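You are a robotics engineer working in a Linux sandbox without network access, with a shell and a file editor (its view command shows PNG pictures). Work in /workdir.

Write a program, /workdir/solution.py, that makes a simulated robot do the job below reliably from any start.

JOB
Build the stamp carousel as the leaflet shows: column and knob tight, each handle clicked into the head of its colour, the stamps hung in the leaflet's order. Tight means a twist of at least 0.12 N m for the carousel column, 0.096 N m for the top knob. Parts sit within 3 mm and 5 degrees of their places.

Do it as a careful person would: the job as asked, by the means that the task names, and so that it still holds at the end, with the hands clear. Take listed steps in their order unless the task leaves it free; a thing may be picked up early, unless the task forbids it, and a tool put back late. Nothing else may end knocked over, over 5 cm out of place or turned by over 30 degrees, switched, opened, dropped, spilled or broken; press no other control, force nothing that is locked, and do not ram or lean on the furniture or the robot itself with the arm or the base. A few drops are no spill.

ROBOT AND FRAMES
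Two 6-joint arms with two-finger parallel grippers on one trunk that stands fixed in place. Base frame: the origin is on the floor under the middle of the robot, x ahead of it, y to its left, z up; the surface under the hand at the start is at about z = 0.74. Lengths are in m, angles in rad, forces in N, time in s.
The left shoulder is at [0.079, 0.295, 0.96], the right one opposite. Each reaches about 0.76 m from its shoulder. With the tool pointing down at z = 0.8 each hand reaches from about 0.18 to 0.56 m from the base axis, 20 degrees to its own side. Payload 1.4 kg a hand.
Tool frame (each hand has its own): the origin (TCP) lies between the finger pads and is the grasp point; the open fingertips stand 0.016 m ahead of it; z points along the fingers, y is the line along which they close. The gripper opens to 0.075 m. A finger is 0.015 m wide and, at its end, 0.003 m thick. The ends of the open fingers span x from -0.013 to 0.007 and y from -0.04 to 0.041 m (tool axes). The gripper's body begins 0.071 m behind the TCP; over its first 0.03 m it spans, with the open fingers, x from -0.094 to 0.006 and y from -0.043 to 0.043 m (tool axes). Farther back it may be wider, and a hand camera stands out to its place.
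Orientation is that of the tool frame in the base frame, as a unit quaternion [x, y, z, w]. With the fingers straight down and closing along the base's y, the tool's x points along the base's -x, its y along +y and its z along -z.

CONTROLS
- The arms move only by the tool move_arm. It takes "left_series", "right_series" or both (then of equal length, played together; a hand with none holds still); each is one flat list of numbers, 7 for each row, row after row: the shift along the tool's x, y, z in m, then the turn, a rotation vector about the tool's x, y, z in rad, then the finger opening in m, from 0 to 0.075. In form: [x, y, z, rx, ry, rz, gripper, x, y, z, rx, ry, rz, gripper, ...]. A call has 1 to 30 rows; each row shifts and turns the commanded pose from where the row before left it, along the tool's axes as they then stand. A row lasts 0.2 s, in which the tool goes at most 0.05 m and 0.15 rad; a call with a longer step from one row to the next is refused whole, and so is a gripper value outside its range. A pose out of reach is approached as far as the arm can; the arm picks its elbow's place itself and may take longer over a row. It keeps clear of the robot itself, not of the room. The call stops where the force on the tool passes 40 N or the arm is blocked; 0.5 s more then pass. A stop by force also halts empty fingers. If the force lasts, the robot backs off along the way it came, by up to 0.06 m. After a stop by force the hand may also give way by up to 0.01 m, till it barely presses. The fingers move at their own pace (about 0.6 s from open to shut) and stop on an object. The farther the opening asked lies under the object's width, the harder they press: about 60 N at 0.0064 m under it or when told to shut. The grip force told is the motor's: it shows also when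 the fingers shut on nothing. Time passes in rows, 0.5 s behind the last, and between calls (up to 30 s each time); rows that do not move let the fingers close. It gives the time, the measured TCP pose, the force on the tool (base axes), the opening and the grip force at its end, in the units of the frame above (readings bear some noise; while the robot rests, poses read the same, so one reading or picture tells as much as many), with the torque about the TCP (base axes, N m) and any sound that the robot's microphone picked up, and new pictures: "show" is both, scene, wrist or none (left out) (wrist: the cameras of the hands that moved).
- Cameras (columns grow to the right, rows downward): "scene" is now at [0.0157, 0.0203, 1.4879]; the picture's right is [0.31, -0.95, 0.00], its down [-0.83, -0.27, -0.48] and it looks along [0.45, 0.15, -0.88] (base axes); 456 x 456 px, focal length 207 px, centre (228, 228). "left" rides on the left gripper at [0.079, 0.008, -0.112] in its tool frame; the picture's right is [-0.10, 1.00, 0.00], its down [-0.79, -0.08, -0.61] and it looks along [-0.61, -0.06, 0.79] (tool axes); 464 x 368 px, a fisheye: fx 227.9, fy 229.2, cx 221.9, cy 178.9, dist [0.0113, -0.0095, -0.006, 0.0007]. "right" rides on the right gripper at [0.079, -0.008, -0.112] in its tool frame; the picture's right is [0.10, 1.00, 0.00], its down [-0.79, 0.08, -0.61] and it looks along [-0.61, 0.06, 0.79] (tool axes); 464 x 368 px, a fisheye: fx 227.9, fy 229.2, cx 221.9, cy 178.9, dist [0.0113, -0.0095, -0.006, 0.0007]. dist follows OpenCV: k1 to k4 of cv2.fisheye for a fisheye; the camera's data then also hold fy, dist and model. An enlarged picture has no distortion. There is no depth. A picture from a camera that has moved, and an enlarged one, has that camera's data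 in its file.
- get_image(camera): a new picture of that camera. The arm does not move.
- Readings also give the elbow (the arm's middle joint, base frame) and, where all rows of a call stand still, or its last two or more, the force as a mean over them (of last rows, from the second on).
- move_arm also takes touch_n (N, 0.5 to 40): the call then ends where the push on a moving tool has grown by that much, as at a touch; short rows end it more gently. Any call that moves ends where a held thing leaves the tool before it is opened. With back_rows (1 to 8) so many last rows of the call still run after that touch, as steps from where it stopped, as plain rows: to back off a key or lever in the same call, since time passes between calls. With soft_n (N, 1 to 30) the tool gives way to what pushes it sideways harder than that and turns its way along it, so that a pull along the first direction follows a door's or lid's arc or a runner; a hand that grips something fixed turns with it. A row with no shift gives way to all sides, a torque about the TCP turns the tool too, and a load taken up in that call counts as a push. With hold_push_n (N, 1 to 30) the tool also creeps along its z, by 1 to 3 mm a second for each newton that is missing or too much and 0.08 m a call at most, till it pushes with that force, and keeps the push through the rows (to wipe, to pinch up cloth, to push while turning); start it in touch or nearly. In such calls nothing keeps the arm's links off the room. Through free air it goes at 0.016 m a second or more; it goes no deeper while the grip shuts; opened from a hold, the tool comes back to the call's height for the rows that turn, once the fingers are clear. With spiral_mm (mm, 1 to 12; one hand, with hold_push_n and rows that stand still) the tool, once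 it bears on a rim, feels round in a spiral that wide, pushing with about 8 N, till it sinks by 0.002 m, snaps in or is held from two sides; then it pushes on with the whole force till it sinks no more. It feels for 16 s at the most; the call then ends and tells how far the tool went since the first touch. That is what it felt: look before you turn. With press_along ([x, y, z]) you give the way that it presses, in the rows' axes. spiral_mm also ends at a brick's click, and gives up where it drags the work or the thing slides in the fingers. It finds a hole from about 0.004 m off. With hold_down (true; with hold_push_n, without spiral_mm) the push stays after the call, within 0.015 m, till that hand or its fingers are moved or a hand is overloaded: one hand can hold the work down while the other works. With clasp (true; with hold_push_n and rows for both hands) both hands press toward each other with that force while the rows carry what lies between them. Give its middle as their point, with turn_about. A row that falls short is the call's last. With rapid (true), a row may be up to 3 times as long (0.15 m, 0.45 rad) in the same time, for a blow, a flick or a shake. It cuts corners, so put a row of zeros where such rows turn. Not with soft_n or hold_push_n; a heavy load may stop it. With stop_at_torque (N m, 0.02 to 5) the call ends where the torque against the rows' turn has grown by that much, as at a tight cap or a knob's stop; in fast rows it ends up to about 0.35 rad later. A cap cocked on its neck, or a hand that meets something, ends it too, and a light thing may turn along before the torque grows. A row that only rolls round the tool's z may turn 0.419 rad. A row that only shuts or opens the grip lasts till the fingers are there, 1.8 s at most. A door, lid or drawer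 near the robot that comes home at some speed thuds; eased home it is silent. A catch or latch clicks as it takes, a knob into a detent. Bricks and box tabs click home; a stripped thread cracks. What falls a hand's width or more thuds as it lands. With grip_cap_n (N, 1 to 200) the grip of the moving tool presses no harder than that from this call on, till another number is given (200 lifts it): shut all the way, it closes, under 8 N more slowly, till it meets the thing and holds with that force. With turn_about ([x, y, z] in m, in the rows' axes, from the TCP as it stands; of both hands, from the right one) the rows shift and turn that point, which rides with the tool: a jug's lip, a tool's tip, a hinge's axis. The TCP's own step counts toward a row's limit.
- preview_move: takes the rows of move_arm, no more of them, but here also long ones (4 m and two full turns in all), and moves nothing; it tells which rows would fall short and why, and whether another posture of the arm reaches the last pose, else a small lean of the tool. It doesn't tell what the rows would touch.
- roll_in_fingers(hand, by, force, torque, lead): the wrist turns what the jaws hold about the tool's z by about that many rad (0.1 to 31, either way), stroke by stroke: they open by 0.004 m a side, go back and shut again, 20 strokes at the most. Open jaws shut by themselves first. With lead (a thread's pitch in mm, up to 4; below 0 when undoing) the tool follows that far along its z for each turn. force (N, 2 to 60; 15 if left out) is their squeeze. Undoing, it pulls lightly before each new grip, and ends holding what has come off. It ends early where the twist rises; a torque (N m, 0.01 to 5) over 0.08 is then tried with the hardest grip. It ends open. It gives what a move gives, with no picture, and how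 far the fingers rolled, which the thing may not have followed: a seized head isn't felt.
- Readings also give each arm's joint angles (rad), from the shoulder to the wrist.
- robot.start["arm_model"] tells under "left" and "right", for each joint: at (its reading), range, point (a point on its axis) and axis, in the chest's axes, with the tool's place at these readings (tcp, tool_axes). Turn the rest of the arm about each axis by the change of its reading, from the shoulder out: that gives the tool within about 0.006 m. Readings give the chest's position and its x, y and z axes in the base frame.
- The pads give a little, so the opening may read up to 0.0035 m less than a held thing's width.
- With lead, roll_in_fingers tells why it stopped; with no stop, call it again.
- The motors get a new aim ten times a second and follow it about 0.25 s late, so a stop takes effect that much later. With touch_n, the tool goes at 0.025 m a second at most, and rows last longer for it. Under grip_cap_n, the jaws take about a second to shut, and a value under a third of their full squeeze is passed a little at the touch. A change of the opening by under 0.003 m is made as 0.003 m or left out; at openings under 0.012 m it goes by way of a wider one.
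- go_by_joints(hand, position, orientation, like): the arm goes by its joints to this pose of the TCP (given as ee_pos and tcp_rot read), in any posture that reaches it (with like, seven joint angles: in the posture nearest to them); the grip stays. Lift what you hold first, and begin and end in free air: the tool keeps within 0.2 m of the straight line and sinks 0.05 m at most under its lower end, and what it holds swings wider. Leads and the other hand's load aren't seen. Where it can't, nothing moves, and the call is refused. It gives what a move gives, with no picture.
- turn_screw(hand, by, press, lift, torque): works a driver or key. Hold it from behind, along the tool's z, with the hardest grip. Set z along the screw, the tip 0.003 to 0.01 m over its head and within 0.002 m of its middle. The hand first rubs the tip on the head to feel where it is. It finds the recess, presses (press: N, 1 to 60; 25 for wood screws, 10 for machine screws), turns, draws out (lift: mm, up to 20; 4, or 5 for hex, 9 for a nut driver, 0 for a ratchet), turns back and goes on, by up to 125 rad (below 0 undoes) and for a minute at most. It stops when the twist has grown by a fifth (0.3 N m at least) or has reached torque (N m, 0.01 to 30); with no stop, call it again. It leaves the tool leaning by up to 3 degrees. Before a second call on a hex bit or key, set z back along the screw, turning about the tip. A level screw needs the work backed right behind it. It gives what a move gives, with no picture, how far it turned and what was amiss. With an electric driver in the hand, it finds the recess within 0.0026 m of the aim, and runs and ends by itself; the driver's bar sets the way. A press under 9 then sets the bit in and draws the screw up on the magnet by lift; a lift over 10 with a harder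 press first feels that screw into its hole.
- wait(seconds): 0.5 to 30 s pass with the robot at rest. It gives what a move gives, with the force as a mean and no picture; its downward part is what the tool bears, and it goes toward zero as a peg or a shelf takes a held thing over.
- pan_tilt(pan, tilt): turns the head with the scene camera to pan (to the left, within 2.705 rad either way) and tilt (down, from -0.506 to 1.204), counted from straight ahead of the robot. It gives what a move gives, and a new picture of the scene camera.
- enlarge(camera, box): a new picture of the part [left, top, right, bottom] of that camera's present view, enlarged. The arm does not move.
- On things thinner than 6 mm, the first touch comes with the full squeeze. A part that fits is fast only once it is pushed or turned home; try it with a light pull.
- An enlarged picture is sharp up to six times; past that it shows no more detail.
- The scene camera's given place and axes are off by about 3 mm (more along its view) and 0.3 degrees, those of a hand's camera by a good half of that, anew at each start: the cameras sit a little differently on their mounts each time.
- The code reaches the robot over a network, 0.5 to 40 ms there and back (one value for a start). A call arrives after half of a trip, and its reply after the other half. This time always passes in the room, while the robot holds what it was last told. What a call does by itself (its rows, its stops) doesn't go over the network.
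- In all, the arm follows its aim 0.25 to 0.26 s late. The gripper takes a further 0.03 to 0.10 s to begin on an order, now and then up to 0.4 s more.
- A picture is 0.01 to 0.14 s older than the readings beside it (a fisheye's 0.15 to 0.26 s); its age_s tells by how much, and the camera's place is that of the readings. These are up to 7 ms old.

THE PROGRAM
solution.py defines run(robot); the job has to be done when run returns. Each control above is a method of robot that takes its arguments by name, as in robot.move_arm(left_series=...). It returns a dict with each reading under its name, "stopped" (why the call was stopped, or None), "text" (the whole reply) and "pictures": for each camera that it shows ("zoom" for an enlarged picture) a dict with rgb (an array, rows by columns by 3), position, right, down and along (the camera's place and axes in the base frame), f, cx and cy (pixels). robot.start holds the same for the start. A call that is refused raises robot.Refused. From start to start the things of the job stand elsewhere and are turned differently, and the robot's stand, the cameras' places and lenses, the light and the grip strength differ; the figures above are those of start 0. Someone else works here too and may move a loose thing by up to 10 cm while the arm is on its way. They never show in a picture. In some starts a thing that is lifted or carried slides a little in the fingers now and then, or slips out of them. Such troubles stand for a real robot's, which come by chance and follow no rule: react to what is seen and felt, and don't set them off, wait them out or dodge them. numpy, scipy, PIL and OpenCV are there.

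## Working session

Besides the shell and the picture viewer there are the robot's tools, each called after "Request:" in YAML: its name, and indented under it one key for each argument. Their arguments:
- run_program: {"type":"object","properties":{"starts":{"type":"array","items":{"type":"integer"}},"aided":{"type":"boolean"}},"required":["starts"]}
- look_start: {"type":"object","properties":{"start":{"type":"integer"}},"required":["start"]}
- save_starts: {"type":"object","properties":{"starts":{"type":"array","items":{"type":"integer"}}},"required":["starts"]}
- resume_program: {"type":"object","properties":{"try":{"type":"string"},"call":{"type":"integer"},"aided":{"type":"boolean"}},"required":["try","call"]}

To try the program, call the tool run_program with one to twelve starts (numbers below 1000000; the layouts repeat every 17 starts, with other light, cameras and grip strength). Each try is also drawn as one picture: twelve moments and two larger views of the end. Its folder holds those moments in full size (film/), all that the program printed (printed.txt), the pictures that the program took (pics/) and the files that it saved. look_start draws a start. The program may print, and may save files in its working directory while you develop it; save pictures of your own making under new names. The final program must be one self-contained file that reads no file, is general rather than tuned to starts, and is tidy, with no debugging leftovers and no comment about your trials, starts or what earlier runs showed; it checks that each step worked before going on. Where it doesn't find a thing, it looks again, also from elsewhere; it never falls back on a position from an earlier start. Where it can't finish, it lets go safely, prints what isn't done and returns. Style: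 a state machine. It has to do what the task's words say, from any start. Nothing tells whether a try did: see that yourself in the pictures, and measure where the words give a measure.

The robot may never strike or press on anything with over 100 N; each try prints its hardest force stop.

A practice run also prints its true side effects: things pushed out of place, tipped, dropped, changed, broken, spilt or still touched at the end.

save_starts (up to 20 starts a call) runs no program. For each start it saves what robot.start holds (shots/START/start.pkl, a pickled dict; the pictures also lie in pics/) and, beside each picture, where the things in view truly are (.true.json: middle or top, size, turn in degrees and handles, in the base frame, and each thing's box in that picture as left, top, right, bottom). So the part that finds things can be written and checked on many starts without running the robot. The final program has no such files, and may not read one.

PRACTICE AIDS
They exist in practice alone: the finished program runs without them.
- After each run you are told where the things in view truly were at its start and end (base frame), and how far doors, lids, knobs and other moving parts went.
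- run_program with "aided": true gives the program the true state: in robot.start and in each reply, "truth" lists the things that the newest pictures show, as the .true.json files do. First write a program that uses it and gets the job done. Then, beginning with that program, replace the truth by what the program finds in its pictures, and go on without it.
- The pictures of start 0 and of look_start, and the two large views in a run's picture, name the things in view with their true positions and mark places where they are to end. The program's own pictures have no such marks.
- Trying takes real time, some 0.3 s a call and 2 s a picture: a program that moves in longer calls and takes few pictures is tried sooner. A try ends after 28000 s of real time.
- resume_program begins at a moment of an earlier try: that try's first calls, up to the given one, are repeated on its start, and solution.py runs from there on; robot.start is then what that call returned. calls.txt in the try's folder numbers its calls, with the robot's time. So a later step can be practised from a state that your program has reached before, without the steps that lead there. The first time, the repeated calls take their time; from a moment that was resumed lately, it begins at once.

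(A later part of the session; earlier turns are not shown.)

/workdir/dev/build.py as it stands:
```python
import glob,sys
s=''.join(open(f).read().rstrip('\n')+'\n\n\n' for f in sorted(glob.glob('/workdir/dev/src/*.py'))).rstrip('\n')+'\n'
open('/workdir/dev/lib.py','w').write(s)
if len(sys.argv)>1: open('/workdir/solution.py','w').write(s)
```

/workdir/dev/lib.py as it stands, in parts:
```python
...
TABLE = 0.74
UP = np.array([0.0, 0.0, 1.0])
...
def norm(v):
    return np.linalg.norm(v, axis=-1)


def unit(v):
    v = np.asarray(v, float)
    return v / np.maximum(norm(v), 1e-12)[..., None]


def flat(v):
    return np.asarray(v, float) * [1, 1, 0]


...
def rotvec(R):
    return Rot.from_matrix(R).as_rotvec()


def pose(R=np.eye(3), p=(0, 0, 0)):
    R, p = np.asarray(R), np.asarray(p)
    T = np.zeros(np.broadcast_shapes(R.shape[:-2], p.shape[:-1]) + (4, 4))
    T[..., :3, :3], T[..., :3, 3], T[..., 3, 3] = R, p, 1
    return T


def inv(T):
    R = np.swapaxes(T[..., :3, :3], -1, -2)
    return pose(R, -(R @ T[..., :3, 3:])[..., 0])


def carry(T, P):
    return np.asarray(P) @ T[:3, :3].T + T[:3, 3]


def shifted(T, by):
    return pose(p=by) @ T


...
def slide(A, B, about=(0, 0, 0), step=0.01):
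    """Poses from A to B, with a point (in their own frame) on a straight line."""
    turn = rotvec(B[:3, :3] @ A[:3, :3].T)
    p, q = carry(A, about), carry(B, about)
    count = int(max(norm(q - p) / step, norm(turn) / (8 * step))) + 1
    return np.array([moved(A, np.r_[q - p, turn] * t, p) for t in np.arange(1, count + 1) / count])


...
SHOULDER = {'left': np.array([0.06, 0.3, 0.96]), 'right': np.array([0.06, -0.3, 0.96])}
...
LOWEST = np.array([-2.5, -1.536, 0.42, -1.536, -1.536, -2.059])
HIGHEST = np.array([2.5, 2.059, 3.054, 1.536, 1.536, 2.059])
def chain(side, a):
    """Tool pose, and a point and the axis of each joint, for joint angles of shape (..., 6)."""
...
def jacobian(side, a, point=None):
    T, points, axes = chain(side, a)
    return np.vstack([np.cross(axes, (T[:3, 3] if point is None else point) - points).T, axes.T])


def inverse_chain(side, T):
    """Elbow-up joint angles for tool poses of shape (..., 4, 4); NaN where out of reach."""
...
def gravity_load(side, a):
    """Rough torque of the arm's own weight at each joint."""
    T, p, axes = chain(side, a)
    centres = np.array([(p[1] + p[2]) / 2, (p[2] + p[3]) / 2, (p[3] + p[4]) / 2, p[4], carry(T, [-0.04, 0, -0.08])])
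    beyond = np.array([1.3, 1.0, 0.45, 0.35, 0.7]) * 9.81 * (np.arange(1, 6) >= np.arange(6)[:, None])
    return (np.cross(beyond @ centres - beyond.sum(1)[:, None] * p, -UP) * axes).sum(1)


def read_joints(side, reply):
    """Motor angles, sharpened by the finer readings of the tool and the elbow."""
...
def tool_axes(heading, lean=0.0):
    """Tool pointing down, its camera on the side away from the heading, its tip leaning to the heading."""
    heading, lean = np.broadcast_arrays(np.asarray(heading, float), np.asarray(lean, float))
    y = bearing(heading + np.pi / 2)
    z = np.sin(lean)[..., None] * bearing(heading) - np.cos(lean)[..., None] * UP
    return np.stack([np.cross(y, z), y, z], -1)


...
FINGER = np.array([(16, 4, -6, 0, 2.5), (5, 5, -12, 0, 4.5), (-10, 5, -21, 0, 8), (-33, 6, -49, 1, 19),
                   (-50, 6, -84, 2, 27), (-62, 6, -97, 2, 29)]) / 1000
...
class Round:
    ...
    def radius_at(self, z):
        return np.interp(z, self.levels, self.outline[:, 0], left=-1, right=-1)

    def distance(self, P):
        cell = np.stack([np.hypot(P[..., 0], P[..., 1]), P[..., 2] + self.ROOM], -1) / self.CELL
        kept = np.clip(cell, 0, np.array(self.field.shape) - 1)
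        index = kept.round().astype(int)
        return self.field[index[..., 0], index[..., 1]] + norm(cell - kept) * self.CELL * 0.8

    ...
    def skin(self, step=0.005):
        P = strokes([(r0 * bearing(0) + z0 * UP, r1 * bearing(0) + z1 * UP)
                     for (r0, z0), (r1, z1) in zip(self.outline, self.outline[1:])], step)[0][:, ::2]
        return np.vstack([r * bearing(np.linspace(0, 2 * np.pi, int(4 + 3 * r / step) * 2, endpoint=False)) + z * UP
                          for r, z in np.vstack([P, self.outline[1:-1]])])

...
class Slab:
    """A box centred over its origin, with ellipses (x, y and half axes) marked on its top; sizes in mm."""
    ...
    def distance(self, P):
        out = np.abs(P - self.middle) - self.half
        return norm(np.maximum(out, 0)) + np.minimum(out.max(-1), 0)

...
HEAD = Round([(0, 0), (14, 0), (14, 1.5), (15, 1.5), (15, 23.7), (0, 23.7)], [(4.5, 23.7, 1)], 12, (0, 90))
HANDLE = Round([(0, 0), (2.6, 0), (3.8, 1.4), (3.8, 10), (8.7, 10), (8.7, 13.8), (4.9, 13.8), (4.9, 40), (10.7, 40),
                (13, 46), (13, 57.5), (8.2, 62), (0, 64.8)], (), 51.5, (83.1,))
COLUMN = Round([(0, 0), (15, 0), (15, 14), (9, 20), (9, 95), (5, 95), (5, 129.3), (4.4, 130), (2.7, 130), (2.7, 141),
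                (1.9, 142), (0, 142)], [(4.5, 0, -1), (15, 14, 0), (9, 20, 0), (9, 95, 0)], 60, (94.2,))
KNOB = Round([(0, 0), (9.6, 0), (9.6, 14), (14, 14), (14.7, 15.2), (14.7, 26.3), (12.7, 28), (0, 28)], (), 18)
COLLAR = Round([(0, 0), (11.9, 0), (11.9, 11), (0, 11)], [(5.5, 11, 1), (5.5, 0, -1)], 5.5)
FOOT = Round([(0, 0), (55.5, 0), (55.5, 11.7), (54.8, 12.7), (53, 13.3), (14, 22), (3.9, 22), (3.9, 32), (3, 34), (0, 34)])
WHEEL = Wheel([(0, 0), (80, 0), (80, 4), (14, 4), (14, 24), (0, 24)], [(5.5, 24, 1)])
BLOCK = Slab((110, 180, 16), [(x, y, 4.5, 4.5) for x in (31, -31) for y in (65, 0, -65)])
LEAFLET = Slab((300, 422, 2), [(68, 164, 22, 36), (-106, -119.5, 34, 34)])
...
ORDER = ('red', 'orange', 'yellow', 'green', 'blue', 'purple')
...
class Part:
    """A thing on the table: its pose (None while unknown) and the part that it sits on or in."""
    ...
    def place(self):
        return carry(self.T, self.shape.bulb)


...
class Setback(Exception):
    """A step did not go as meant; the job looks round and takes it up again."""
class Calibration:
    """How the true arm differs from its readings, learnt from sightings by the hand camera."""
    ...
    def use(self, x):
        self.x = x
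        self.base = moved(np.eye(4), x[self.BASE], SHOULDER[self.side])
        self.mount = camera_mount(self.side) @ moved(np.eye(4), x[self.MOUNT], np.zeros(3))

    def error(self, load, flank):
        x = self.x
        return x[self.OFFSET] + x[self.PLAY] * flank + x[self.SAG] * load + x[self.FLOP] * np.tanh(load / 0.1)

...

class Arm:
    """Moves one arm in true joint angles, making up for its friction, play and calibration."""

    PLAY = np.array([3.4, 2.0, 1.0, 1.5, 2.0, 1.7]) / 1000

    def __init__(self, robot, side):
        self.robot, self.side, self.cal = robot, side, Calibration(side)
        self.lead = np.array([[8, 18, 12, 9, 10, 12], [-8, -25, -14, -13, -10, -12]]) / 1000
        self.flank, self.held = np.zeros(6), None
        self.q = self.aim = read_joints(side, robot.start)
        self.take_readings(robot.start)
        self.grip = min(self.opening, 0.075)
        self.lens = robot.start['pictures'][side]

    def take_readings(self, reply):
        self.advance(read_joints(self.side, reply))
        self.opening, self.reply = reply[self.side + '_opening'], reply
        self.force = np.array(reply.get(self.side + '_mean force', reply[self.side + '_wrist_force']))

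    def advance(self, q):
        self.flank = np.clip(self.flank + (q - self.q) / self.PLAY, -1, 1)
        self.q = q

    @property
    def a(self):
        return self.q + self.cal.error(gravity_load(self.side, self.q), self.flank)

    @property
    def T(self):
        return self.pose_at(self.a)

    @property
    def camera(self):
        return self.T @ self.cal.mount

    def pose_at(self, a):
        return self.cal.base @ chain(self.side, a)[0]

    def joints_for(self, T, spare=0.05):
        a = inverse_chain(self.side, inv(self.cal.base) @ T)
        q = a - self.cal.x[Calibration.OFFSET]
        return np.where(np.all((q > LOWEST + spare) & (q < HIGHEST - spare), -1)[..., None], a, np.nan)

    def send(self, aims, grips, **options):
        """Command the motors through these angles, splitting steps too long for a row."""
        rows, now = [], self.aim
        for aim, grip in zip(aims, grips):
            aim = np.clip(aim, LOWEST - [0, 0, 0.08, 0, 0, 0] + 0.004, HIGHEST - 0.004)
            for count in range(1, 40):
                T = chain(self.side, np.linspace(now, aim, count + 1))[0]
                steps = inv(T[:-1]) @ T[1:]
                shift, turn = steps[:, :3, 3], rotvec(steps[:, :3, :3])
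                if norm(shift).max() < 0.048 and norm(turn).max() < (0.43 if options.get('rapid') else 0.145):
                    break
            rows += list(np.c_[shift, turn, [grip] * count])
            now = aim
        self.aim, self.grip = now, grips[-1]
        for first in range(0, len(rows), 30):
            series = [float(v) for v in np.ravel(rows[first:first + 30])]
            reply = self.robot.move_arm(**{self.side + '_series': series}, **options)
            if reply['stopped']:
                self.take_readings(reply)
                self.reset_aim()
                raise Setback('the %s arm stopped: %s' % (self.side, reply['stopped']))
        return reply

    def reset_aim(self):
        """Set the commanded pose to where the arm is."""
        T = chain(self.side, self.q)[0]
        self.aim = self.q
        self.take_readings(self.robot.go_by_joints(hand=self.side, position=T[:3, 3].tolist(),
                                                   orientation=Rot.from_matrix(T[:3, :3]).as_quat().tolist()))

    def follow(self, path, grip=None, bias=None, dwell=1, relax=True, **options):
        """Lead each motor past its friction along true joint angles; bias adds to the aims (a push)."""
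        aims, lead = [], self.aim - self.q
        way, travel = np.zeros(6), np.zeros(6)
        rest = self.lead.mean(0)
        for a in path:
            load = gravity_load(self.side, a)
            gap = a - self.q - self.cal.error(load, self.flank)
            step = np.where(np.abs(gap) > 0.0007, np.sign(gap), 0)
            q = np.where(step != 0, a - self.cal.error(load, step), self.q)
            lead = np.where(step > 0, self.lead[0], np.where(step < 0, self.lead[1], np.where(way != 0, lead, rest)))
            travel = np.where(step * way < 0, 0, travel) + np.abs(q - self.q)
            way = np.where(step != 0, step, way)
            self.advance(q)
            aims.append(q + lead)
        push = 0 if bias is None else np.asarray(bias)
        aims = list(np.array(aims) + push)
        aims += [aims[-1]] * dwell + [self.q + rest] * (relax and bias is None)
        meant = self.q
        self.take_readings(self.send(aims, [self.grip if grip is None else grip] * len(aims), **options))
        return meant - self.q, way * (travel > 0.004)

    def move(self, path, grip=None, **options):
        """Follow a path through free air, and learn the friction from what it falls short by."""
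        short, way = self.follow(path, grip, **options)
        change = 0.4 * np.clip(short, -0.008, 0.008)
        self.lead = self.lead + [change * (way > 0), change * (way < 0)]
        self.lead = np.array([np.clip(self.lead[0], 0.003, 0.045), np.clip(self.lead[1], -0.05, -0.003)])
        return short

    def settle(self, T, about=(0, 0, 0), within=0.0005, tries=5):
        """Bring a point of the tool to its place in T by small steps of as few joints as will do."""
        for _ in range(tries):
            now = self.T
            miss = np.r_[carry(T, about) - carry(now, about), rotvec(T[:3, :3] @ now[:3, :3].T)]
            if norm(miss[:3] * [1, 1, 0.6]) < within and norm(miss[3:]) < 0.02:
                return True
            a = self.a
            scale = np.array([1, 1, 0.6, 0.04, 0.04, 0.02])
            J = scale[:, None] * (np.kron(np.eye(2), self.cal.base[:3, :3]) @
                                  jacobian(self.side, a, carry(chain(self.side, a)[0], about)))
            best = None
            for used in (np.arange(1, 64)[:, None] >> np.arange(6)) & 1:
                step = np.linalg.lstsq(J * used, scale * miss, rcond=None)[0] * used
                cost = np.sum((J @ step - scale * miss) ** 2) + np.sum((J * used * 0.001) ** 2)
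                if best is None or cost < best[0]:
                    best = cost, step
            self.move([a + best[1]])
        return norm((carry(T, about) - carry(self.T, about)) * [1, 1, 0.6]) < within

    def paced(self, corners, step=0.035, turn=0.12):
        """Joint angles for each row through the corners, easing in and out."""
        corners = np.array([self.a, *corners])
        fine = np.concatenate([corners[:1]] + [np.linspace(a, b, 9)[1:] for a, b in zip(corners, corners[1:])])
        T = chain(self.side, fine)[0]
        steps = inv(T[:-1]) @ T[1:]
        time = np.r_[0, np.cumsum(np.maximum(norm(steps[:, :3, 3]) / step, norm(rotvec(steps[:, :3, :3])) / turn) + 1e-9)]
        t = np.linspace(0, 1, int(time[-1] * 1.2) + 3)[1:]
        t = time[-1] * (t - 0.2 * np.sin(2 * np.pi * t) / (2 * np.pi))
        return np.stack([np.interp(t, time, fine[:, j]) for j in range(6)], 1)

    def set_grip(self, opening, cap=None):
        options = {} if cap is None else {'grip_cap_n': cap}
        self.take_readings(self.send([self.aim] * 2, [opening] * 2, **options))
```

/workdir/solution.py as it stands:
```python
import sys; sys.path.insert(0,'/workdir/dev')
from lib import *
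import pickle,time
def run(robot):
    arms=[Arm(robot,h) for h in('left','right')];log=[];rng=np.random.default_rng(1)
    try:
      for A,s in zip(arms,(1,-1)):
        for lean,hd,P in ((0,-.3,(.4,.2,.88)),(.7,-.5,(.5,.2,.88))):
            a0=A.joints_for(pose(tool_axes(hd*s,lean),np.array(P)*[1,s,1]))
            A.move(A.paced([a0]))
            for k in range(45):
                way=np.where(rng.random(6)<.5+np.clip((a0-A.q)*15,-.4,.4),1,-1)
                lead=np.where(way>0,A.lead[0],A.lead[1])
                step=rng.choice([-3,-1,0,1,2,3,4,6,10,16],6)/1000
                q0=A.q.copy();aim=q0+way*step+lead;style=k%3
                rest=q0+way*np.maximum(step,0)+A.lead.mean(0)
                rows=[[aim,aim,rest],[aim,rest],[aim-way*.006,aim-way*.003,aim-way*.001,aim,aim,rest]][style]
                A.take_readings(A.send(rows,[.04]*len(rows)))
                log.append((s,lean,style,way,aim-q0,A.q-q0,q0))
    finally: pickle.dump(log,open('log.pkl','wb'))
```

View /workdir/tmp/m.png

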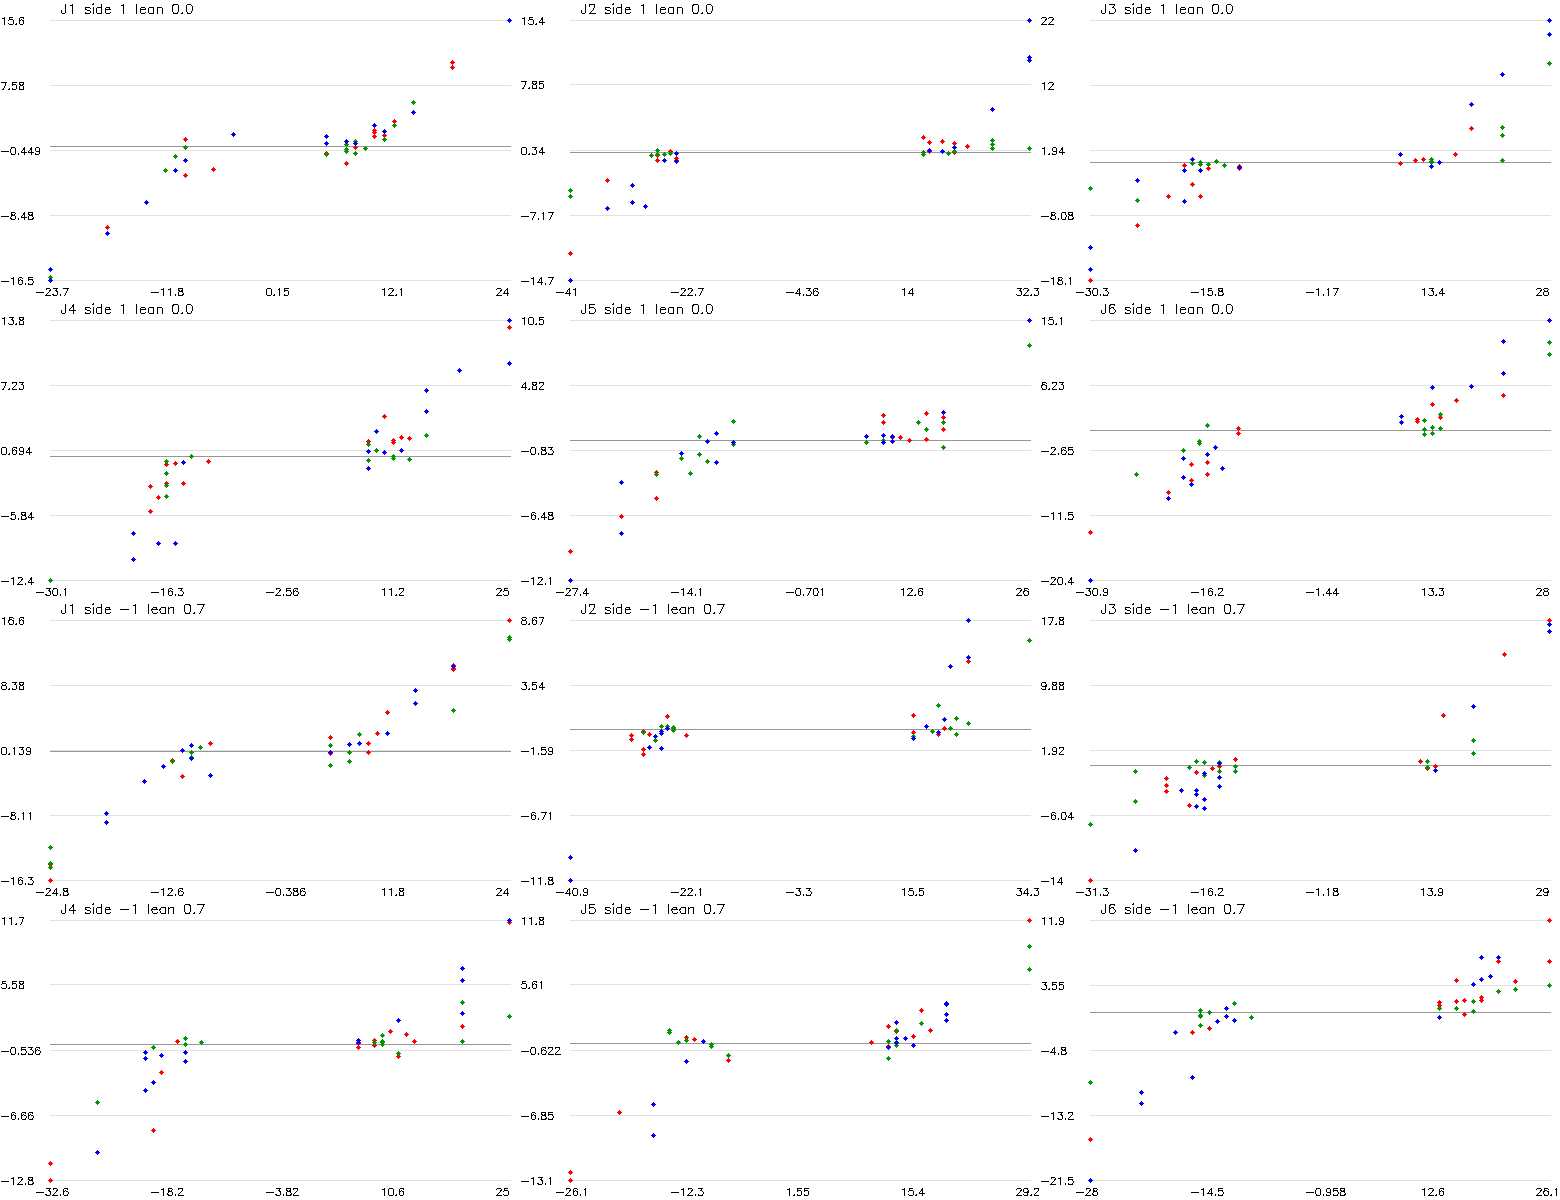

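```bash
cd /workdir/dev; python3 - <<'EOF'
s=open('src/30_arm.py').read()
s=s[:s.index('class Arm:')]+'''class Arm:
    """Moves one arm in true joint angles, making up for its friction, play and calibration."""

    PLAY = np.array([3.4, 2.0, 1.0, 1.5, 2.0, 1.7]) / 1000
    LEAST_STEP = np.array([1.0, 5.0, 3.0, 3.0, 2.0, 2.0]) / 1000
    STIFFNESS = np.array([80, 80, 80, 12, 10, 10])

    def __init__(self, robot, side):
        self.robot, self.side, self.cal = robot, side, Calibration(side)
        self.lead = np.array([[8, 18, 12, 10, 12, 12], [-8, -25, -14, -14, -12, -12]]) / 1000
        self.q = self.aim = read_joints(side, robot.start)
        self.flank, self.weight = np.zeros(6), 0.0
        self.take_readings(robot.start)
        self.grip = min(self.opening, 0.075)

    def take_readings(self, reply):
        self.advance(read_joints(self.side, reply))
        self.opening, self.reply = reply[self.side + '_opening'], reply

    def advance(self, q):
        self.flank = np.clip(self.flank + (q - self.q) / self.PLAY, -1, 1)
        self.q = q

    @property
    def a(self):
        return self.q + self.cal.error(gravity_load(self.side, self.q), self.flank)

    @property
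    def T(self):
        return self.pose_at(self.a)

    @property
    def camera(self):
        return self.T @ self.cal.mount

    def pose_at(self, a):
        return self.cal.base @ chain(self.side, a)[0]

    def room_to_move(self, a):
        q = a - self.cal.x[Calibration.OFFSET]
        return np.minimum(q - LOWEST, HIGHEST - q)

    def joints_for(self, T, spare=0.035):
        a = inverse_chain(self.side, inv(self.cal.base) @ T)
        return np.where(np.all(self.room_to_move(a) > spare, -1)[..., None], a, np.nan)

    def send(self, aims, grip, **options):
        """Command the motors through these angles, splitting steps too long for a row."""
        rows, now = [], self.aim
        for aim in aims:
            aim = np.clip(aim, LOWEST - [0, 0, 0.08, 0, 0, 0] + 0.004, HIGHEST - 0.004)
            for count in range(1, 40):
                T = chain(self.side, np.linspace(now, aim, count + 1))[0]
                steps = inv(T[:-1]) @ T[1:]
                shift, turn = steps[:, :3, 3], rotvec(steps[:, :3, :3])
                if norm(shift).max() < 0.048 and norm(turn).max() < 0.145:
                    break
            rows += list(np.c_[shift, turn, [grip] * count])
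            now = aim
        self.aim, self.grip = now, grip
        for first in range(0, len(rows), 30):
            series = [float(v) for v in np.ravel(rows[first:first + 30])]
            reply = self.robot.move_arm(**{self.side + '_series': series}, **options)
            if reply['stopped']:
                self.take_readings(reply)
                self.reset_aim()
                raise Setback('the %s arm stopped: %s' % (self.side, reply['stopped']))
        return reply

    def reset_aim(self):
        """Set the commanded pose to where the arm is."""
        T = chain(self.side, self.q)[0]
        self.aim = self.q
        self.take_readings(self.robot.go_by_joints(hand=self.side, position=T[:3, 3].tolist(),
                                                   orientation=Rot.from_matrix(T[:3, :3]).as_quat().tolist()))

    def strain(self, a, force, torque=(0, 0, 0)):
        """How far the aims must lie beyond the joints for the tool to give this force and torque."""
        return jacobian(self.side, a).T @ np.r_[force + self.weight * UP, torque] / self.STIFFNESS

    def follow(self, path, grip=None, force=(0, 0, 0), dwell=2, **options):
        """Lead each motor past its friction along true joint angles. Gives what each fell short by, and its way."""
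        rest = self.lead.mean(0)
        aims, lead, way = [], rest, np.zeros(6)
        turn_q, turn_flank = self.q, self.flank
        for a in path:
            load = gravity_load(self.side, a)
            gap = a - self.q - self.cal.error(load, self.flank)
            step = np.where(np.abs(gap) > 0.0007, np.sign(gap), 0)
            back = step * way < 0
            turn_q, turn_flank = np.where(back, self.q, turn_q), np.where(back, self.flank, turn_flank)
            lead = np.where(step > 0, self.lead[0], np.where(step < 0, self.lead[1], lead))
            way = np.where(step != 0, step, way)
            self.advance(np.where(step != 0, a - self.cal.error(load, step), self.q))
            aims.append(self.q + lead + self.strain(a, force))
        aims += [aims[-1]] * dwell + [self.q + rest + self.strain(path[-1], force)]
        meant, self.q, self.flank = self.q, turn_q, turn_flank
        self.take_readings(self.send(aims, self.grip if grip is None else grip, **options))
        return meant - self.q, meant - turn_q

    def move(self, path, grip=None, least=0.008, **options):
        """Follow a path through free air, and learn the friction from what it falls short by."""
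        short, travel = self.follow(path, grip, **options)
        change = 0.5 * np.clip(short, -0.008, 0.008)
        self.lead = np.array([np.clip(self.lead[0] + change * (travel > least), 0.003, 0.045),
                              np.clip(self.lead[1] + change * (travel < -least), -0.05, -0.003)])
        if np.abs(short).max() > 0.1:
            self.reset_aim()
            raise Setback('the %s arm did not get to where it was sent' % self.side)

    def line(self, T, about=(0, 0, 0), step=0.006):
        """Joint angles on a straight way to the tool pose T."""
        path = self.joints_for(slide(self.T, T, about, step), 0.0)
        if np.isnan(path).any():
            raise Setback('a straight move is out of reach of the %s arm' % self.side)
        return path

    def settle(self, T, about=(0, 0, 0), within=0.0006, tries=5):
        """Bring a point of the tool over its place in T by small steps of as few joints as will do."""
        scale, lead = np.array([1, 1, 0.35, 0.04, 0.04, 0.02]), self.lead
        for left in range(tries, -1, -1):
            now = self.T
            miss = scale * np.r_[carry(T, about) - carry(now, about), rotvec(T[:3, :3] @ now[:3, :3].T)]
            if not left or norm(miss[:3]) < within and norm(miss[3:]) < 0.001:
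                break
            a = self.a
            J = scale[:, None] * (np.kron(np.eye(2), self.cal.base[:3, :3]) @
                                  jacobian(self.side, a, carry(chain(self.side, a)[0], about)))
            steps = []
            for used in (np.arange(1, 64)[:, None] >> np.arange(6)) & 1:
                step = np.linalg.lstsq(J * used, miss, rcond=None)[0] * used
                doubt = used * (0.001 + np.maximum(self.LEAST_STEP - np.abs(step), 0))
                steps.append((np.sum((J @ step - miss) ** 2) + np.sum((J * doubt) ** 2), step))
            self.move([a + min(steps, key=lambda entry: entry[0])[1]], least=0.001)
        self.lead = lead
        return norm(miss[:3]) < 1.5 * within

    def paced(self, corners, step=0.035, turn=0.12):
        """Joint angles for each row through the corners, easing in and out."""
        corners = np.array([self.a, *corners])
        fine = np.concatenate([corners[:1]] + [np.linspace(a, b, 9)[1:] for a, b in zip(corners, corners[1:])])
        T = chain(self.side, fine)[0]
        steps = inv(T[:-1]) @ T[1:]
        time = np.r_[0, np.cumsum(np.maximum(norm(steps[:, :3, 3]) / step, norm(rotvec(steps[:, :3, :3])) / turn) + 1e-9)]
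        t = np.linspace(0, 1, int(time[-1] * 1.2) + 3)[1:]
        t = time[-1] * (t - 0.8 * np.sin(2 * np.pi * t) / (2 * np.pi) * np.abs(1 - 2 * t))
        return np.stack([np.interp(t, time, fine[:, j]) for j in range(6)], 1)

    def set_grip(self, opening, **options):
        self.take_readings(self.send([self.aim] * 2, opening, **options))
'''
open('src/30_arm.py','w').write(s)
EOF
cat > src/35_planning.py <<'EOF'
# ---------------------------------------------------------------- planning

LEANS, HEADINGS = np.radians(np.arange(-140, 141, 5)), np.radians(np.arange(0, 360, 10))
BACK_OFF, FINGER_GAP = 0.045, 0.0045

# Where a part may be gripped: the height on its axis, and how far that point lies ahead of the TCP.
GRIPS = {HEAD: [(13, 8), (17, 11.5)], COLLAR: [(7, 11.5)], KNOB: [(21, 7), (22, 11)], WHEEL: [(14, 9), (18, 11)],
         FOOT: [(29, 11)], COLUMN: [(80, 8.5), (60, 8.5), (40, 9.5)], HANDLE: [(51.5, 8), (52, 11), (27, 10)]}


def hand_balls(opening):
    """Balls (x, y, z, radius) that stand for the hand, in the tool frame; those farther back are padded more."""
    balls = [(x, y, -0.083, 0.012) for x in np.linspace(-0.082, -0.006, 4) for y in (-0.033, 0, 0.033)]
    balls += [(-0.044, 0, -0.125, 0.04), (-0.044, 0, -0.175, 0.04), (0.088, 0, -0.124, 0.024), (0.04, 0, -0.125, 0.014)]
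    for z in np.array([15, 12, 8.5, 4.5, 0, -6, -13, -21, -30, -40, -50, -60]) / 1000:
        x0, x1, y0, y1 = (np.interp(-z, -FINGER[:, 0], column) for column in FINGER.T[1:])
        r = (y1 - y0) / 2
        balls += [(x, s * (opening / 2 + y0 + r), z, r) for s in (1, -1) for x in np.linspace(x0 - r, x1 + r, 5)]
    balls = np.array(balls)
    balls[:, 3] += 0.05 * np.maximum(-balls[:, 2] - 0.01, 0)
    return balls


def skin_balls(shape, T=np.eye(4)):
    P = carry(T, shape.skin(0.012))
    return np.c_[P, np.zeros(len(P))]


def backed(T, by=BACK_OFF):
    return T @ pose(p=-by * UP)


class Grasp:
    """A way to hold a part, whatever its spin: which grip of its shape, and the lean against its axis."""

    def __init__(self, arm, shape, grip, lean):
        self.arm, self.shape, self.grip, self.lean = arm, shape, grip, lean
        self.height, self.depth = np.array(GRIPS[shape][grip]) / 1000
        self.width = 2 * shape.radius_at(self.height)
        self.opening = max(self.width + 2 * FINGER_GAP, 0.0125)

    def tool(self, heading):
        """The tool's pose in the part's frame."""
        return pose(tool_axes(heading, self.lean), self.height * UP) @ pose(p=(0.001, 0, -self.depth))


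class Room:
    """What is known of the table, and which moves are free on it."""

    def __init__(self):
        parts = [Part('leaflet', LEAFLET, 'paper'), Part('block', BLOCK, 'wood'), Part('foot', FOOT, 'black'),
                 Part('wheel', WHEEL, 'grey'), *(Part(colour + ' head', HEAD, colour) for colour in ORDER),
                 *(Part(colour + ' handle', HANDLE, colour) for colour in ORDER), Part('collar', COLLAR, 'brass'),
                 Part('knob', KNOB, 'black'), Part('column', COLUMN, 'steel')]
        self.parts = {part.name: part for part in parts}
        self.fences, self.ground = [], None

    def __getitem__(self, name):
        return self.parts[name]

    def items(self, skip=()):
        return [part.item for part in self.parts.values() if part.T is not None and part not in skip]

    def stake_out(self):
        """Take the ground that the parts lie on as safe table, and fence off the work beside it."""
        places = np.float32([part.place[:2] for part in self.parts.values() if part.T is not None and part.shape is not LEAFLET])
        self.ground = cv2.convexHull(places)
        self.fences = [(Slab((900, 400, 80), []), pose(p=(0.5, places[:, 1].max() + 0.305, TABLE)))]

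    def inland(self, P):
        """How far points lie inside the safe ground."""
        return np.array([cv2.pointPolygonTest(self.ground, (float(x), float(y)), True) for x, y, _ in P])

    def gap(self, T, balls, skip=(), table=True):
        """For each frame, the least gap between its balls and the things, up to 0.03."""
        P = np.einsum('nij,mj->nmi', T[:, :3, :3], balls[:, :3]) + T[:, None, :3, 3]
        return self.gap_at(P, np.broadcast_to(balls[:, 3], P.shape[:2]), skip, table)

    def gap_at(self, P, radius, skip=(), table=True):
        gap = np.minimum(P[..., 2] - TABLE - radius if table else 1 + radius, 0.03)
        low, high = (P - radius[..., None]).min((0, 1)) - 0.03, (P + radius[..., None]).max((0, 1)) + 0.03
        for shape, T in self.items(skip) + self.fences:
            middle = carry(T, shape.middle)
            if np.all((middle > low - shape.size) & (middle < high + shape.size)):
                near = np.square(P - middle).sum(-1) < np.square(shape.size + radius + 0.03)
                gap[near] = np.minimum(gap[near], shape.distance(carry(inv(T), P[near])) - radius[near])
        return gap.min(-1)

    def link_gap(self, arm, a, skip=()):
        _, points, _ = chain(arm.side, a)
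        t = np.linspace(0, 1, 6)[:, None]
        P = carry(arm.cal.base, points[:, 2, None] * t + points[:, 3, None] * (1 - t))
        return self.gap_at(P, np.full(P.shape[:2], 0.055), skip)

    def rate(self, grasp, T, skip=(), rise=0.01, floor=-4.0):
        """How good the grasp is at each heading with the part at T: 0 is ideal, and -inf where it can't be."""
        arm, tool = grasp.arm, T @ grasp.tool(HEADINGS)
        merit = np.full(len(HEADINGS), -np.inf)
        ways = np.stack([tool, backed(tool, 0.02), backed(tool), shifted(tool, rise * UP)])
        a = arm.joints_for(ways)
        ok = ~np.isnan(a).any((0, 2)) & (tool[:, 2, 2] < -0.45) & (np.abs(tool[:, 2, 1]) < 0.7)
        if not ok.any():
            return merit
        spare = arm.room_to_move(a[:, ok]).min(0) / [0.1, 0.1, 0.3, 0.12, 0.12, 0.15]
        merit[ok] = -np.exp(-spare).sum(1) - 0.5 * (1 + tool[ok, 2, 2]) - 3 * tool[ok, 2, 1] ** 2 - 0.15 * grasp.grip
        merit[ok] -= 0.04 * (a[0, ok, 4] ** 2 + a[0, ok, 5] ** 2)
        ok &= merit > floor
        if ok.any():
            balls = hand_balls(grasp.opening)
            parts = [self.gap(way[ok], balls[which], skip) for way, which in
                     ((ways[0], balls[:, 2] > -0.025), (ways[0], balls[:, 2] < -0.025), (ways[1], ...), (ways[2], ...))]
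            gaps = np.array(parts + [self.link_gap(arm, a[0, ok], skip)])
            merit[ok] -= (2 * np.exp(-gaps / np.array([0.0015, 0.003, 0.002, 0.003, 0.005])[:, None])).max(0)
        return np.where(ok & (merit > floor), merit, -np.inf)

    def route(self, arm, goal, opening, load=(), skip=()):
        """Corners of a way to the joint angles goal on which the hand and its load stay clear of everything."""
        def raised(a):
            T = arm.pose_at(a)
            inward = unit(flat(SHOULDER[arm.side] - T[:3, 3]))
            tried = arm.joints_for(np.array([shifted(T, up * UP + pull * inward) for up in (0.025, 0.05, 0.09, 0.14, 0.2)
                                             for pull in (0, 0.4 * up, 0.8 * up + 0.02)]), 0.02).reshape(5, 3, 6)
            return [a] + [next(b for b in row if not np.isnan(b).any()) for row in tried if not np.isnan(row).all()]

        start = arm.a
        balls = np.vstack([hand_balls(opening), *load])
        routes = [np.array([start, a, (a + b) / 2 + bend, b, goal]) for a in raised(start) for b in raised(goal)
                  for bend in np.array([0, 0.12, 0.3, 0.6])[:, None] * [0, -1, 0.6, 0.4, 0, 0]]
        t = np.linspace(0, 1, 9)[1:, None]
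        paths = np.array([np.concatenate([r[:1]] + [a + t * (b - a) for a, b in zip(r, r[1:])]) for r in routes])
        tools = arm.pose_at(paths)
        runs = np.cumsum(np.pad(norm(np.diff(tools[..., :3, 3], axis=1)) + 0.1 * norm(np.diff(paths, axis=1)), [(0, 0), (1, 0)]), 1)
        costs = runs[:, -1] + 9 * (arm.room_to_move(paths[:, 1:-1]).min((1, 2)) < -0.01)
        if len(load):
            costs += 2 * np.maximum(tools[..., 2, 3].max(1) - tools[:, [0, -1], 2, 3].max(1), 0)
        best = np.inf, None
        for k in np.argsort(costs)[:60]:
            if costs[k] > best[0]:
                break
            along = np.linspace(0, runs[k, -1], int(runs[k, -1] / 0.012) + 2)
            path = np.stack([np.interp(along, runs[k] + 1e-9 * np.arange(runs.shape[1]), q) for q in paths[k].T], 1)
            tool = arm.pose_at(path)
            gap = np.minimum(self.gap(tool, balls, skip), self.link_gap(arm, path, skip))
            need = np.minimum(0.018, np.minimum(gap[0] - 0.001 + 0.2 * along, gap[-1] - 0.001 + 0.2 * along[::-1]))
            cost = costs[k] + 60 * np.maximum(need - gap, 0).max()
            if len(load):
                cost += 5 * np.maximum(0.02 - self.inland(tool[:, :3, 3]), 0).sum() * along[1]/0.03
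            if cost < best[0]:
                best = cost, routes[k], (need - gap).max()
        if best[2] > 0.012:
            raise Setback('no free way for the %s arm' % arm.side)
        return best[1][1:]
EOF
python3 build.py; cat > t3.py <<'EOF'
from lib import *
import pickle,sys,time
class Fake: pass
def setup(s):
    R=Room()
    for n,T in pickle.load(open('/workdir/tmp/map_%d.pkl'%s,'rb')): R[n].T=T
    R.stake_out(); arms=[]
    st=pickle.load(open('/workdir/shots/%d/start.pkl'%s,'rb'));f=Fake();f.start=st
    for h in('left','right'):
        A=Arm(f,h);A.cal.use(pickle.load(open('/workdir/tmp/cal_%d.pkl'%s,'rb'))[h][1]);arms.append(A)
    return R,arms
if __name__=='__main__':
  for s in map(int,sys.argv[1:]):
    R,arms=setup(s);out=[];t=time.time()
    for p in list(R.parts.values())[2:]:
        best=(-9,)
        for A in arms:
            for k in range(len(GRIPS[p.shape])):
                for l in LEANS:
                    m=R.rate(Grasp(A,p.shape,k,l),p.T)
                    best=max(best,(m.max(),A.side[0],k,round(np.degrees(l)),m.argmax()*10))
        if best[0]<-1.2: out.append('%s %.1f %s'%(p.name,best[0],best[1:]))
    print(s,'%.0fs'%(time.time()-t),out)
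EOF
OMP_NUM_THREADS=1 python3 t3.py $(seq 0 16)
```

```text
0 10s []
1 10s ['green handle -9.0 ()']
2 9s ["column -1.3 ('l', 2, 130, np.int64(190))"]
3 10s ["foot -1.3 ('l', 0, 0, np.int64(90))", "green handle -2.3 ('r', 1, 125, np.int64(200))"]
4 11s []
5 9s ["blue handle -2.4 ('r', 1, 125, np.int64(200))"]
6 9s ['blue handle -9.0 ()']
7 8s ['blue head -9.0 ()', 'purple handle -9.0 ()']
8 11s []
9 9s ["collar -1.3 ('l', 0, 25, np.int64(350))"]
10 10s ['yellow handle -9.0 ()']
11 11s []
12 9s []
13 9s []
14 11s ["foot -1.4 ('l', 0, 25, np.int64(330))"]
15 10s ["orange handle -1.7 ('r', 1, 80, np.int64(200))"]
16 10s ['orange handle -9.0 ()']
```

```bash
cd /workdir/dev; cat > t2.py <<'EOF'
from t3 import *
for s,n in ((1,'green handle'),(3,'green handle'),(5,'blue handle'),(6,'blue handle'),(7,'blue head'),(7,'purple handle'),(10,'yellow handle'),(15,'orange handle'),(16,'orange handle'),(2,'blue handle'),(9,'blue handle'),(8,'green head'),(14,'green head')):
    R,arms=setup(s);p=R[n];A=arms[1];S=carry(A.cal.base,SHOULDER['right']);d=flat(p.place-S);b=np.arctan2(d[1],d[0])
    ax=-p.T[:3,2];yaw=np.degrees((np.arctan2(ax[1],ax[0])-b+np.pi)%(2*np.pi)-np.pi)
    print(s,n,'r %.3f'%norm(d),'peg yaw from radial %.0f'%yaw,'shoulder z %.3f'%S[2],'base',np.round(A.cal.x[6:12]*1000),'off',np.round(A.cal.x[:6]*1000))
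A.cal.use(Calibration.USUAL)
for hd in (0,30,60,90,115):
  out=[]
  for lean in (0,20,30,40,45,50,55,60):
    Rr=rot([0,-np.radians(lean),0])@tool_axes(np.radians(hd),0)
    rs=np.arange(.4,.8,.002);T=pose(Rr,SHOULDER['right']*[1,1,0]+np.c_[rs,0*rs,0*rs+.753])@pose(p=(0,0,-.011))
    ok=~np.isnan(A.joints_for(T)).any(-1);out.append(round(rs[ok].max(),3) if ok.any() else 0)
  print(hd,np.array(out))
EOF
python3 t2.py; python3 - <<'EOF'
import pickle
st=pickle.load(open('/workdir/shots/0/start.pkl','rb'))
for j in st['arm_model']['right']['joints'] if 'joints' in st['arm_model']['right'] else [st['arm_model']['right']]: print(j)
EOF
```

```text
1 green handle r 0.653 peg yaw from radial 104 shoulder z 0.954 base [ 21.   3.  -6.   4. -14.   5.] off [  7.   2.   2.  74. -48. -45.]
3 green handle r 0.661 peg yaw from radial 122 shoulder z 0.954 base [  8.  -2.  -6.  -2. -21.  -1.] off [ -2. -10.  20.  16.  26.  -4.]
5 blue handle r 0.653 peg yaw from radial 116 shoulder z 0.958 base [ -2.   4.  -2.  -1. -14.  -2.] off [ -3. -16.  27. -20.  12.  43.]
6 blue handle r 0.688 peg yaw from radial -121 shoulder z 0.957 base [  4.  -0.  -3.  -3. -11.  -1.] off [ -1.  -3.   4.  10.  12. -27.]
7 blue head r 0.708 peg yaw from radial 171 shoulder z 0.956 base [  2.  -0.  -4.   1. -29.   0.] off [ 1.  8. 12. -3. -0. 10.]
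7 purple handle r 0.647 peg yaw from radial -78 shoulder z 0.956 base [  2.  -0.  -4.   1. -29.   0.] off [ 1.  8. 12. -3. -0. 10.]
10 yellow handle r 0.657 peg yaw from radial -110 shoulder z 0.956 base [ 12.   4.  -4.   1. -20.   3.] off [  4.   2.  10.  64. -20.  41.]
15 orange handle r 0.614 peg yaw from radial 75 shoulder z 0.958 base [ -7.  -1.  -2.  -5. -18.  -0.] off [ -1.   1.   4. -26.  16.   1.]
16 orange handle r 0.629 peg yaw from radial 85 shoulder z 0.962 base [-14.   3.   2.  -1. -16.  -1.] off [ -1.  -5.  16. -59.   5.  16.]
2 blue handle r 0.646 peg yaw from radial 138 shoulder z 0.958 base [13. -1. -2. -5. -7. -3.] off [ -4. -12.  14.  15.  17. -43.]
9 blue handle r 0.635 peg yaw from radial -31 shoulder z 0.949 base [ 17.  -1. -11.   4. -13.  -5.] off [ -7. -17.   6.  93.  33.   2.]
8 green head r 0.672 peg yaw from radial 157 shoulder z 0.960 base [ -8.  -4.   0.   3. -25.  -0.] off [ -1.  20.   9. -37.  16. -17.]
14 green head r 0.645 peg yaw from radial 150 shoulder z 0.958 base [  8.   1.  -2.   1. -17.  -2.] off [ -2.  -8.  33.  24.  20. -32.]
0 [0.486 0.574 0.618 0.66  0.678 0.696 0.712 0.726]
30 [0.492 0.58  0.624 0.664 0.682 0.7   0.714 0.728]
60 [0.506 0.594 0.638 0.676 0.692 0.708 0.722 0.734]
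90 [0.528 0.616 0.656 0.692 0.708 0.722 0.732 0.742]
115 [0.548 0.634 0.672 0.706 0.72  0.732 0.742 0.748]
{'at': [0.78261, 0.30857, 0.0, 1.55195, 1.27776, 1.57341, 0.76707], 'range': [[-2.58309, 3.01942], [-1.53589, 2.05949], [0.0, 0.0], [0.03491, 3.05433], [-1.53589, 1.53589], [0.03491, 3.10669], [-2.05949, 2.05949]], 'point': [[0.06, -0.3, -0.0409], [0.0742, -0.2859, 0.0], [0.0742, -0.2859, 0.0], [0.131, -0.2293, 0.2515], [0.3097, -0.0517, 0.239], [0.3379, -0.0237, 0.1651], [0.31, -0.0515, 0.1297]], 'axis': [[0.0, 0.0, 1.0], [-0.7051, 0.7091, 0.0], [0.0, 0.0, 0.0], [-0.7051, 0.7091, 0.0], [-0.7051, 0.7091, 0.0], [-0.7091, -0.7051, -0.0032], [0.004, 0.0004, -1.0]], 'slides': [False, False, False, False, False, False, False], 'tcp': [0.2665, -0.0522, -0.0015], 'tool_axes': [[-0.9999, -0.0155, -0.004], [-0.0155, 0.9999, 0.0004], [0.004, 0.0004, -1.0]]}
```

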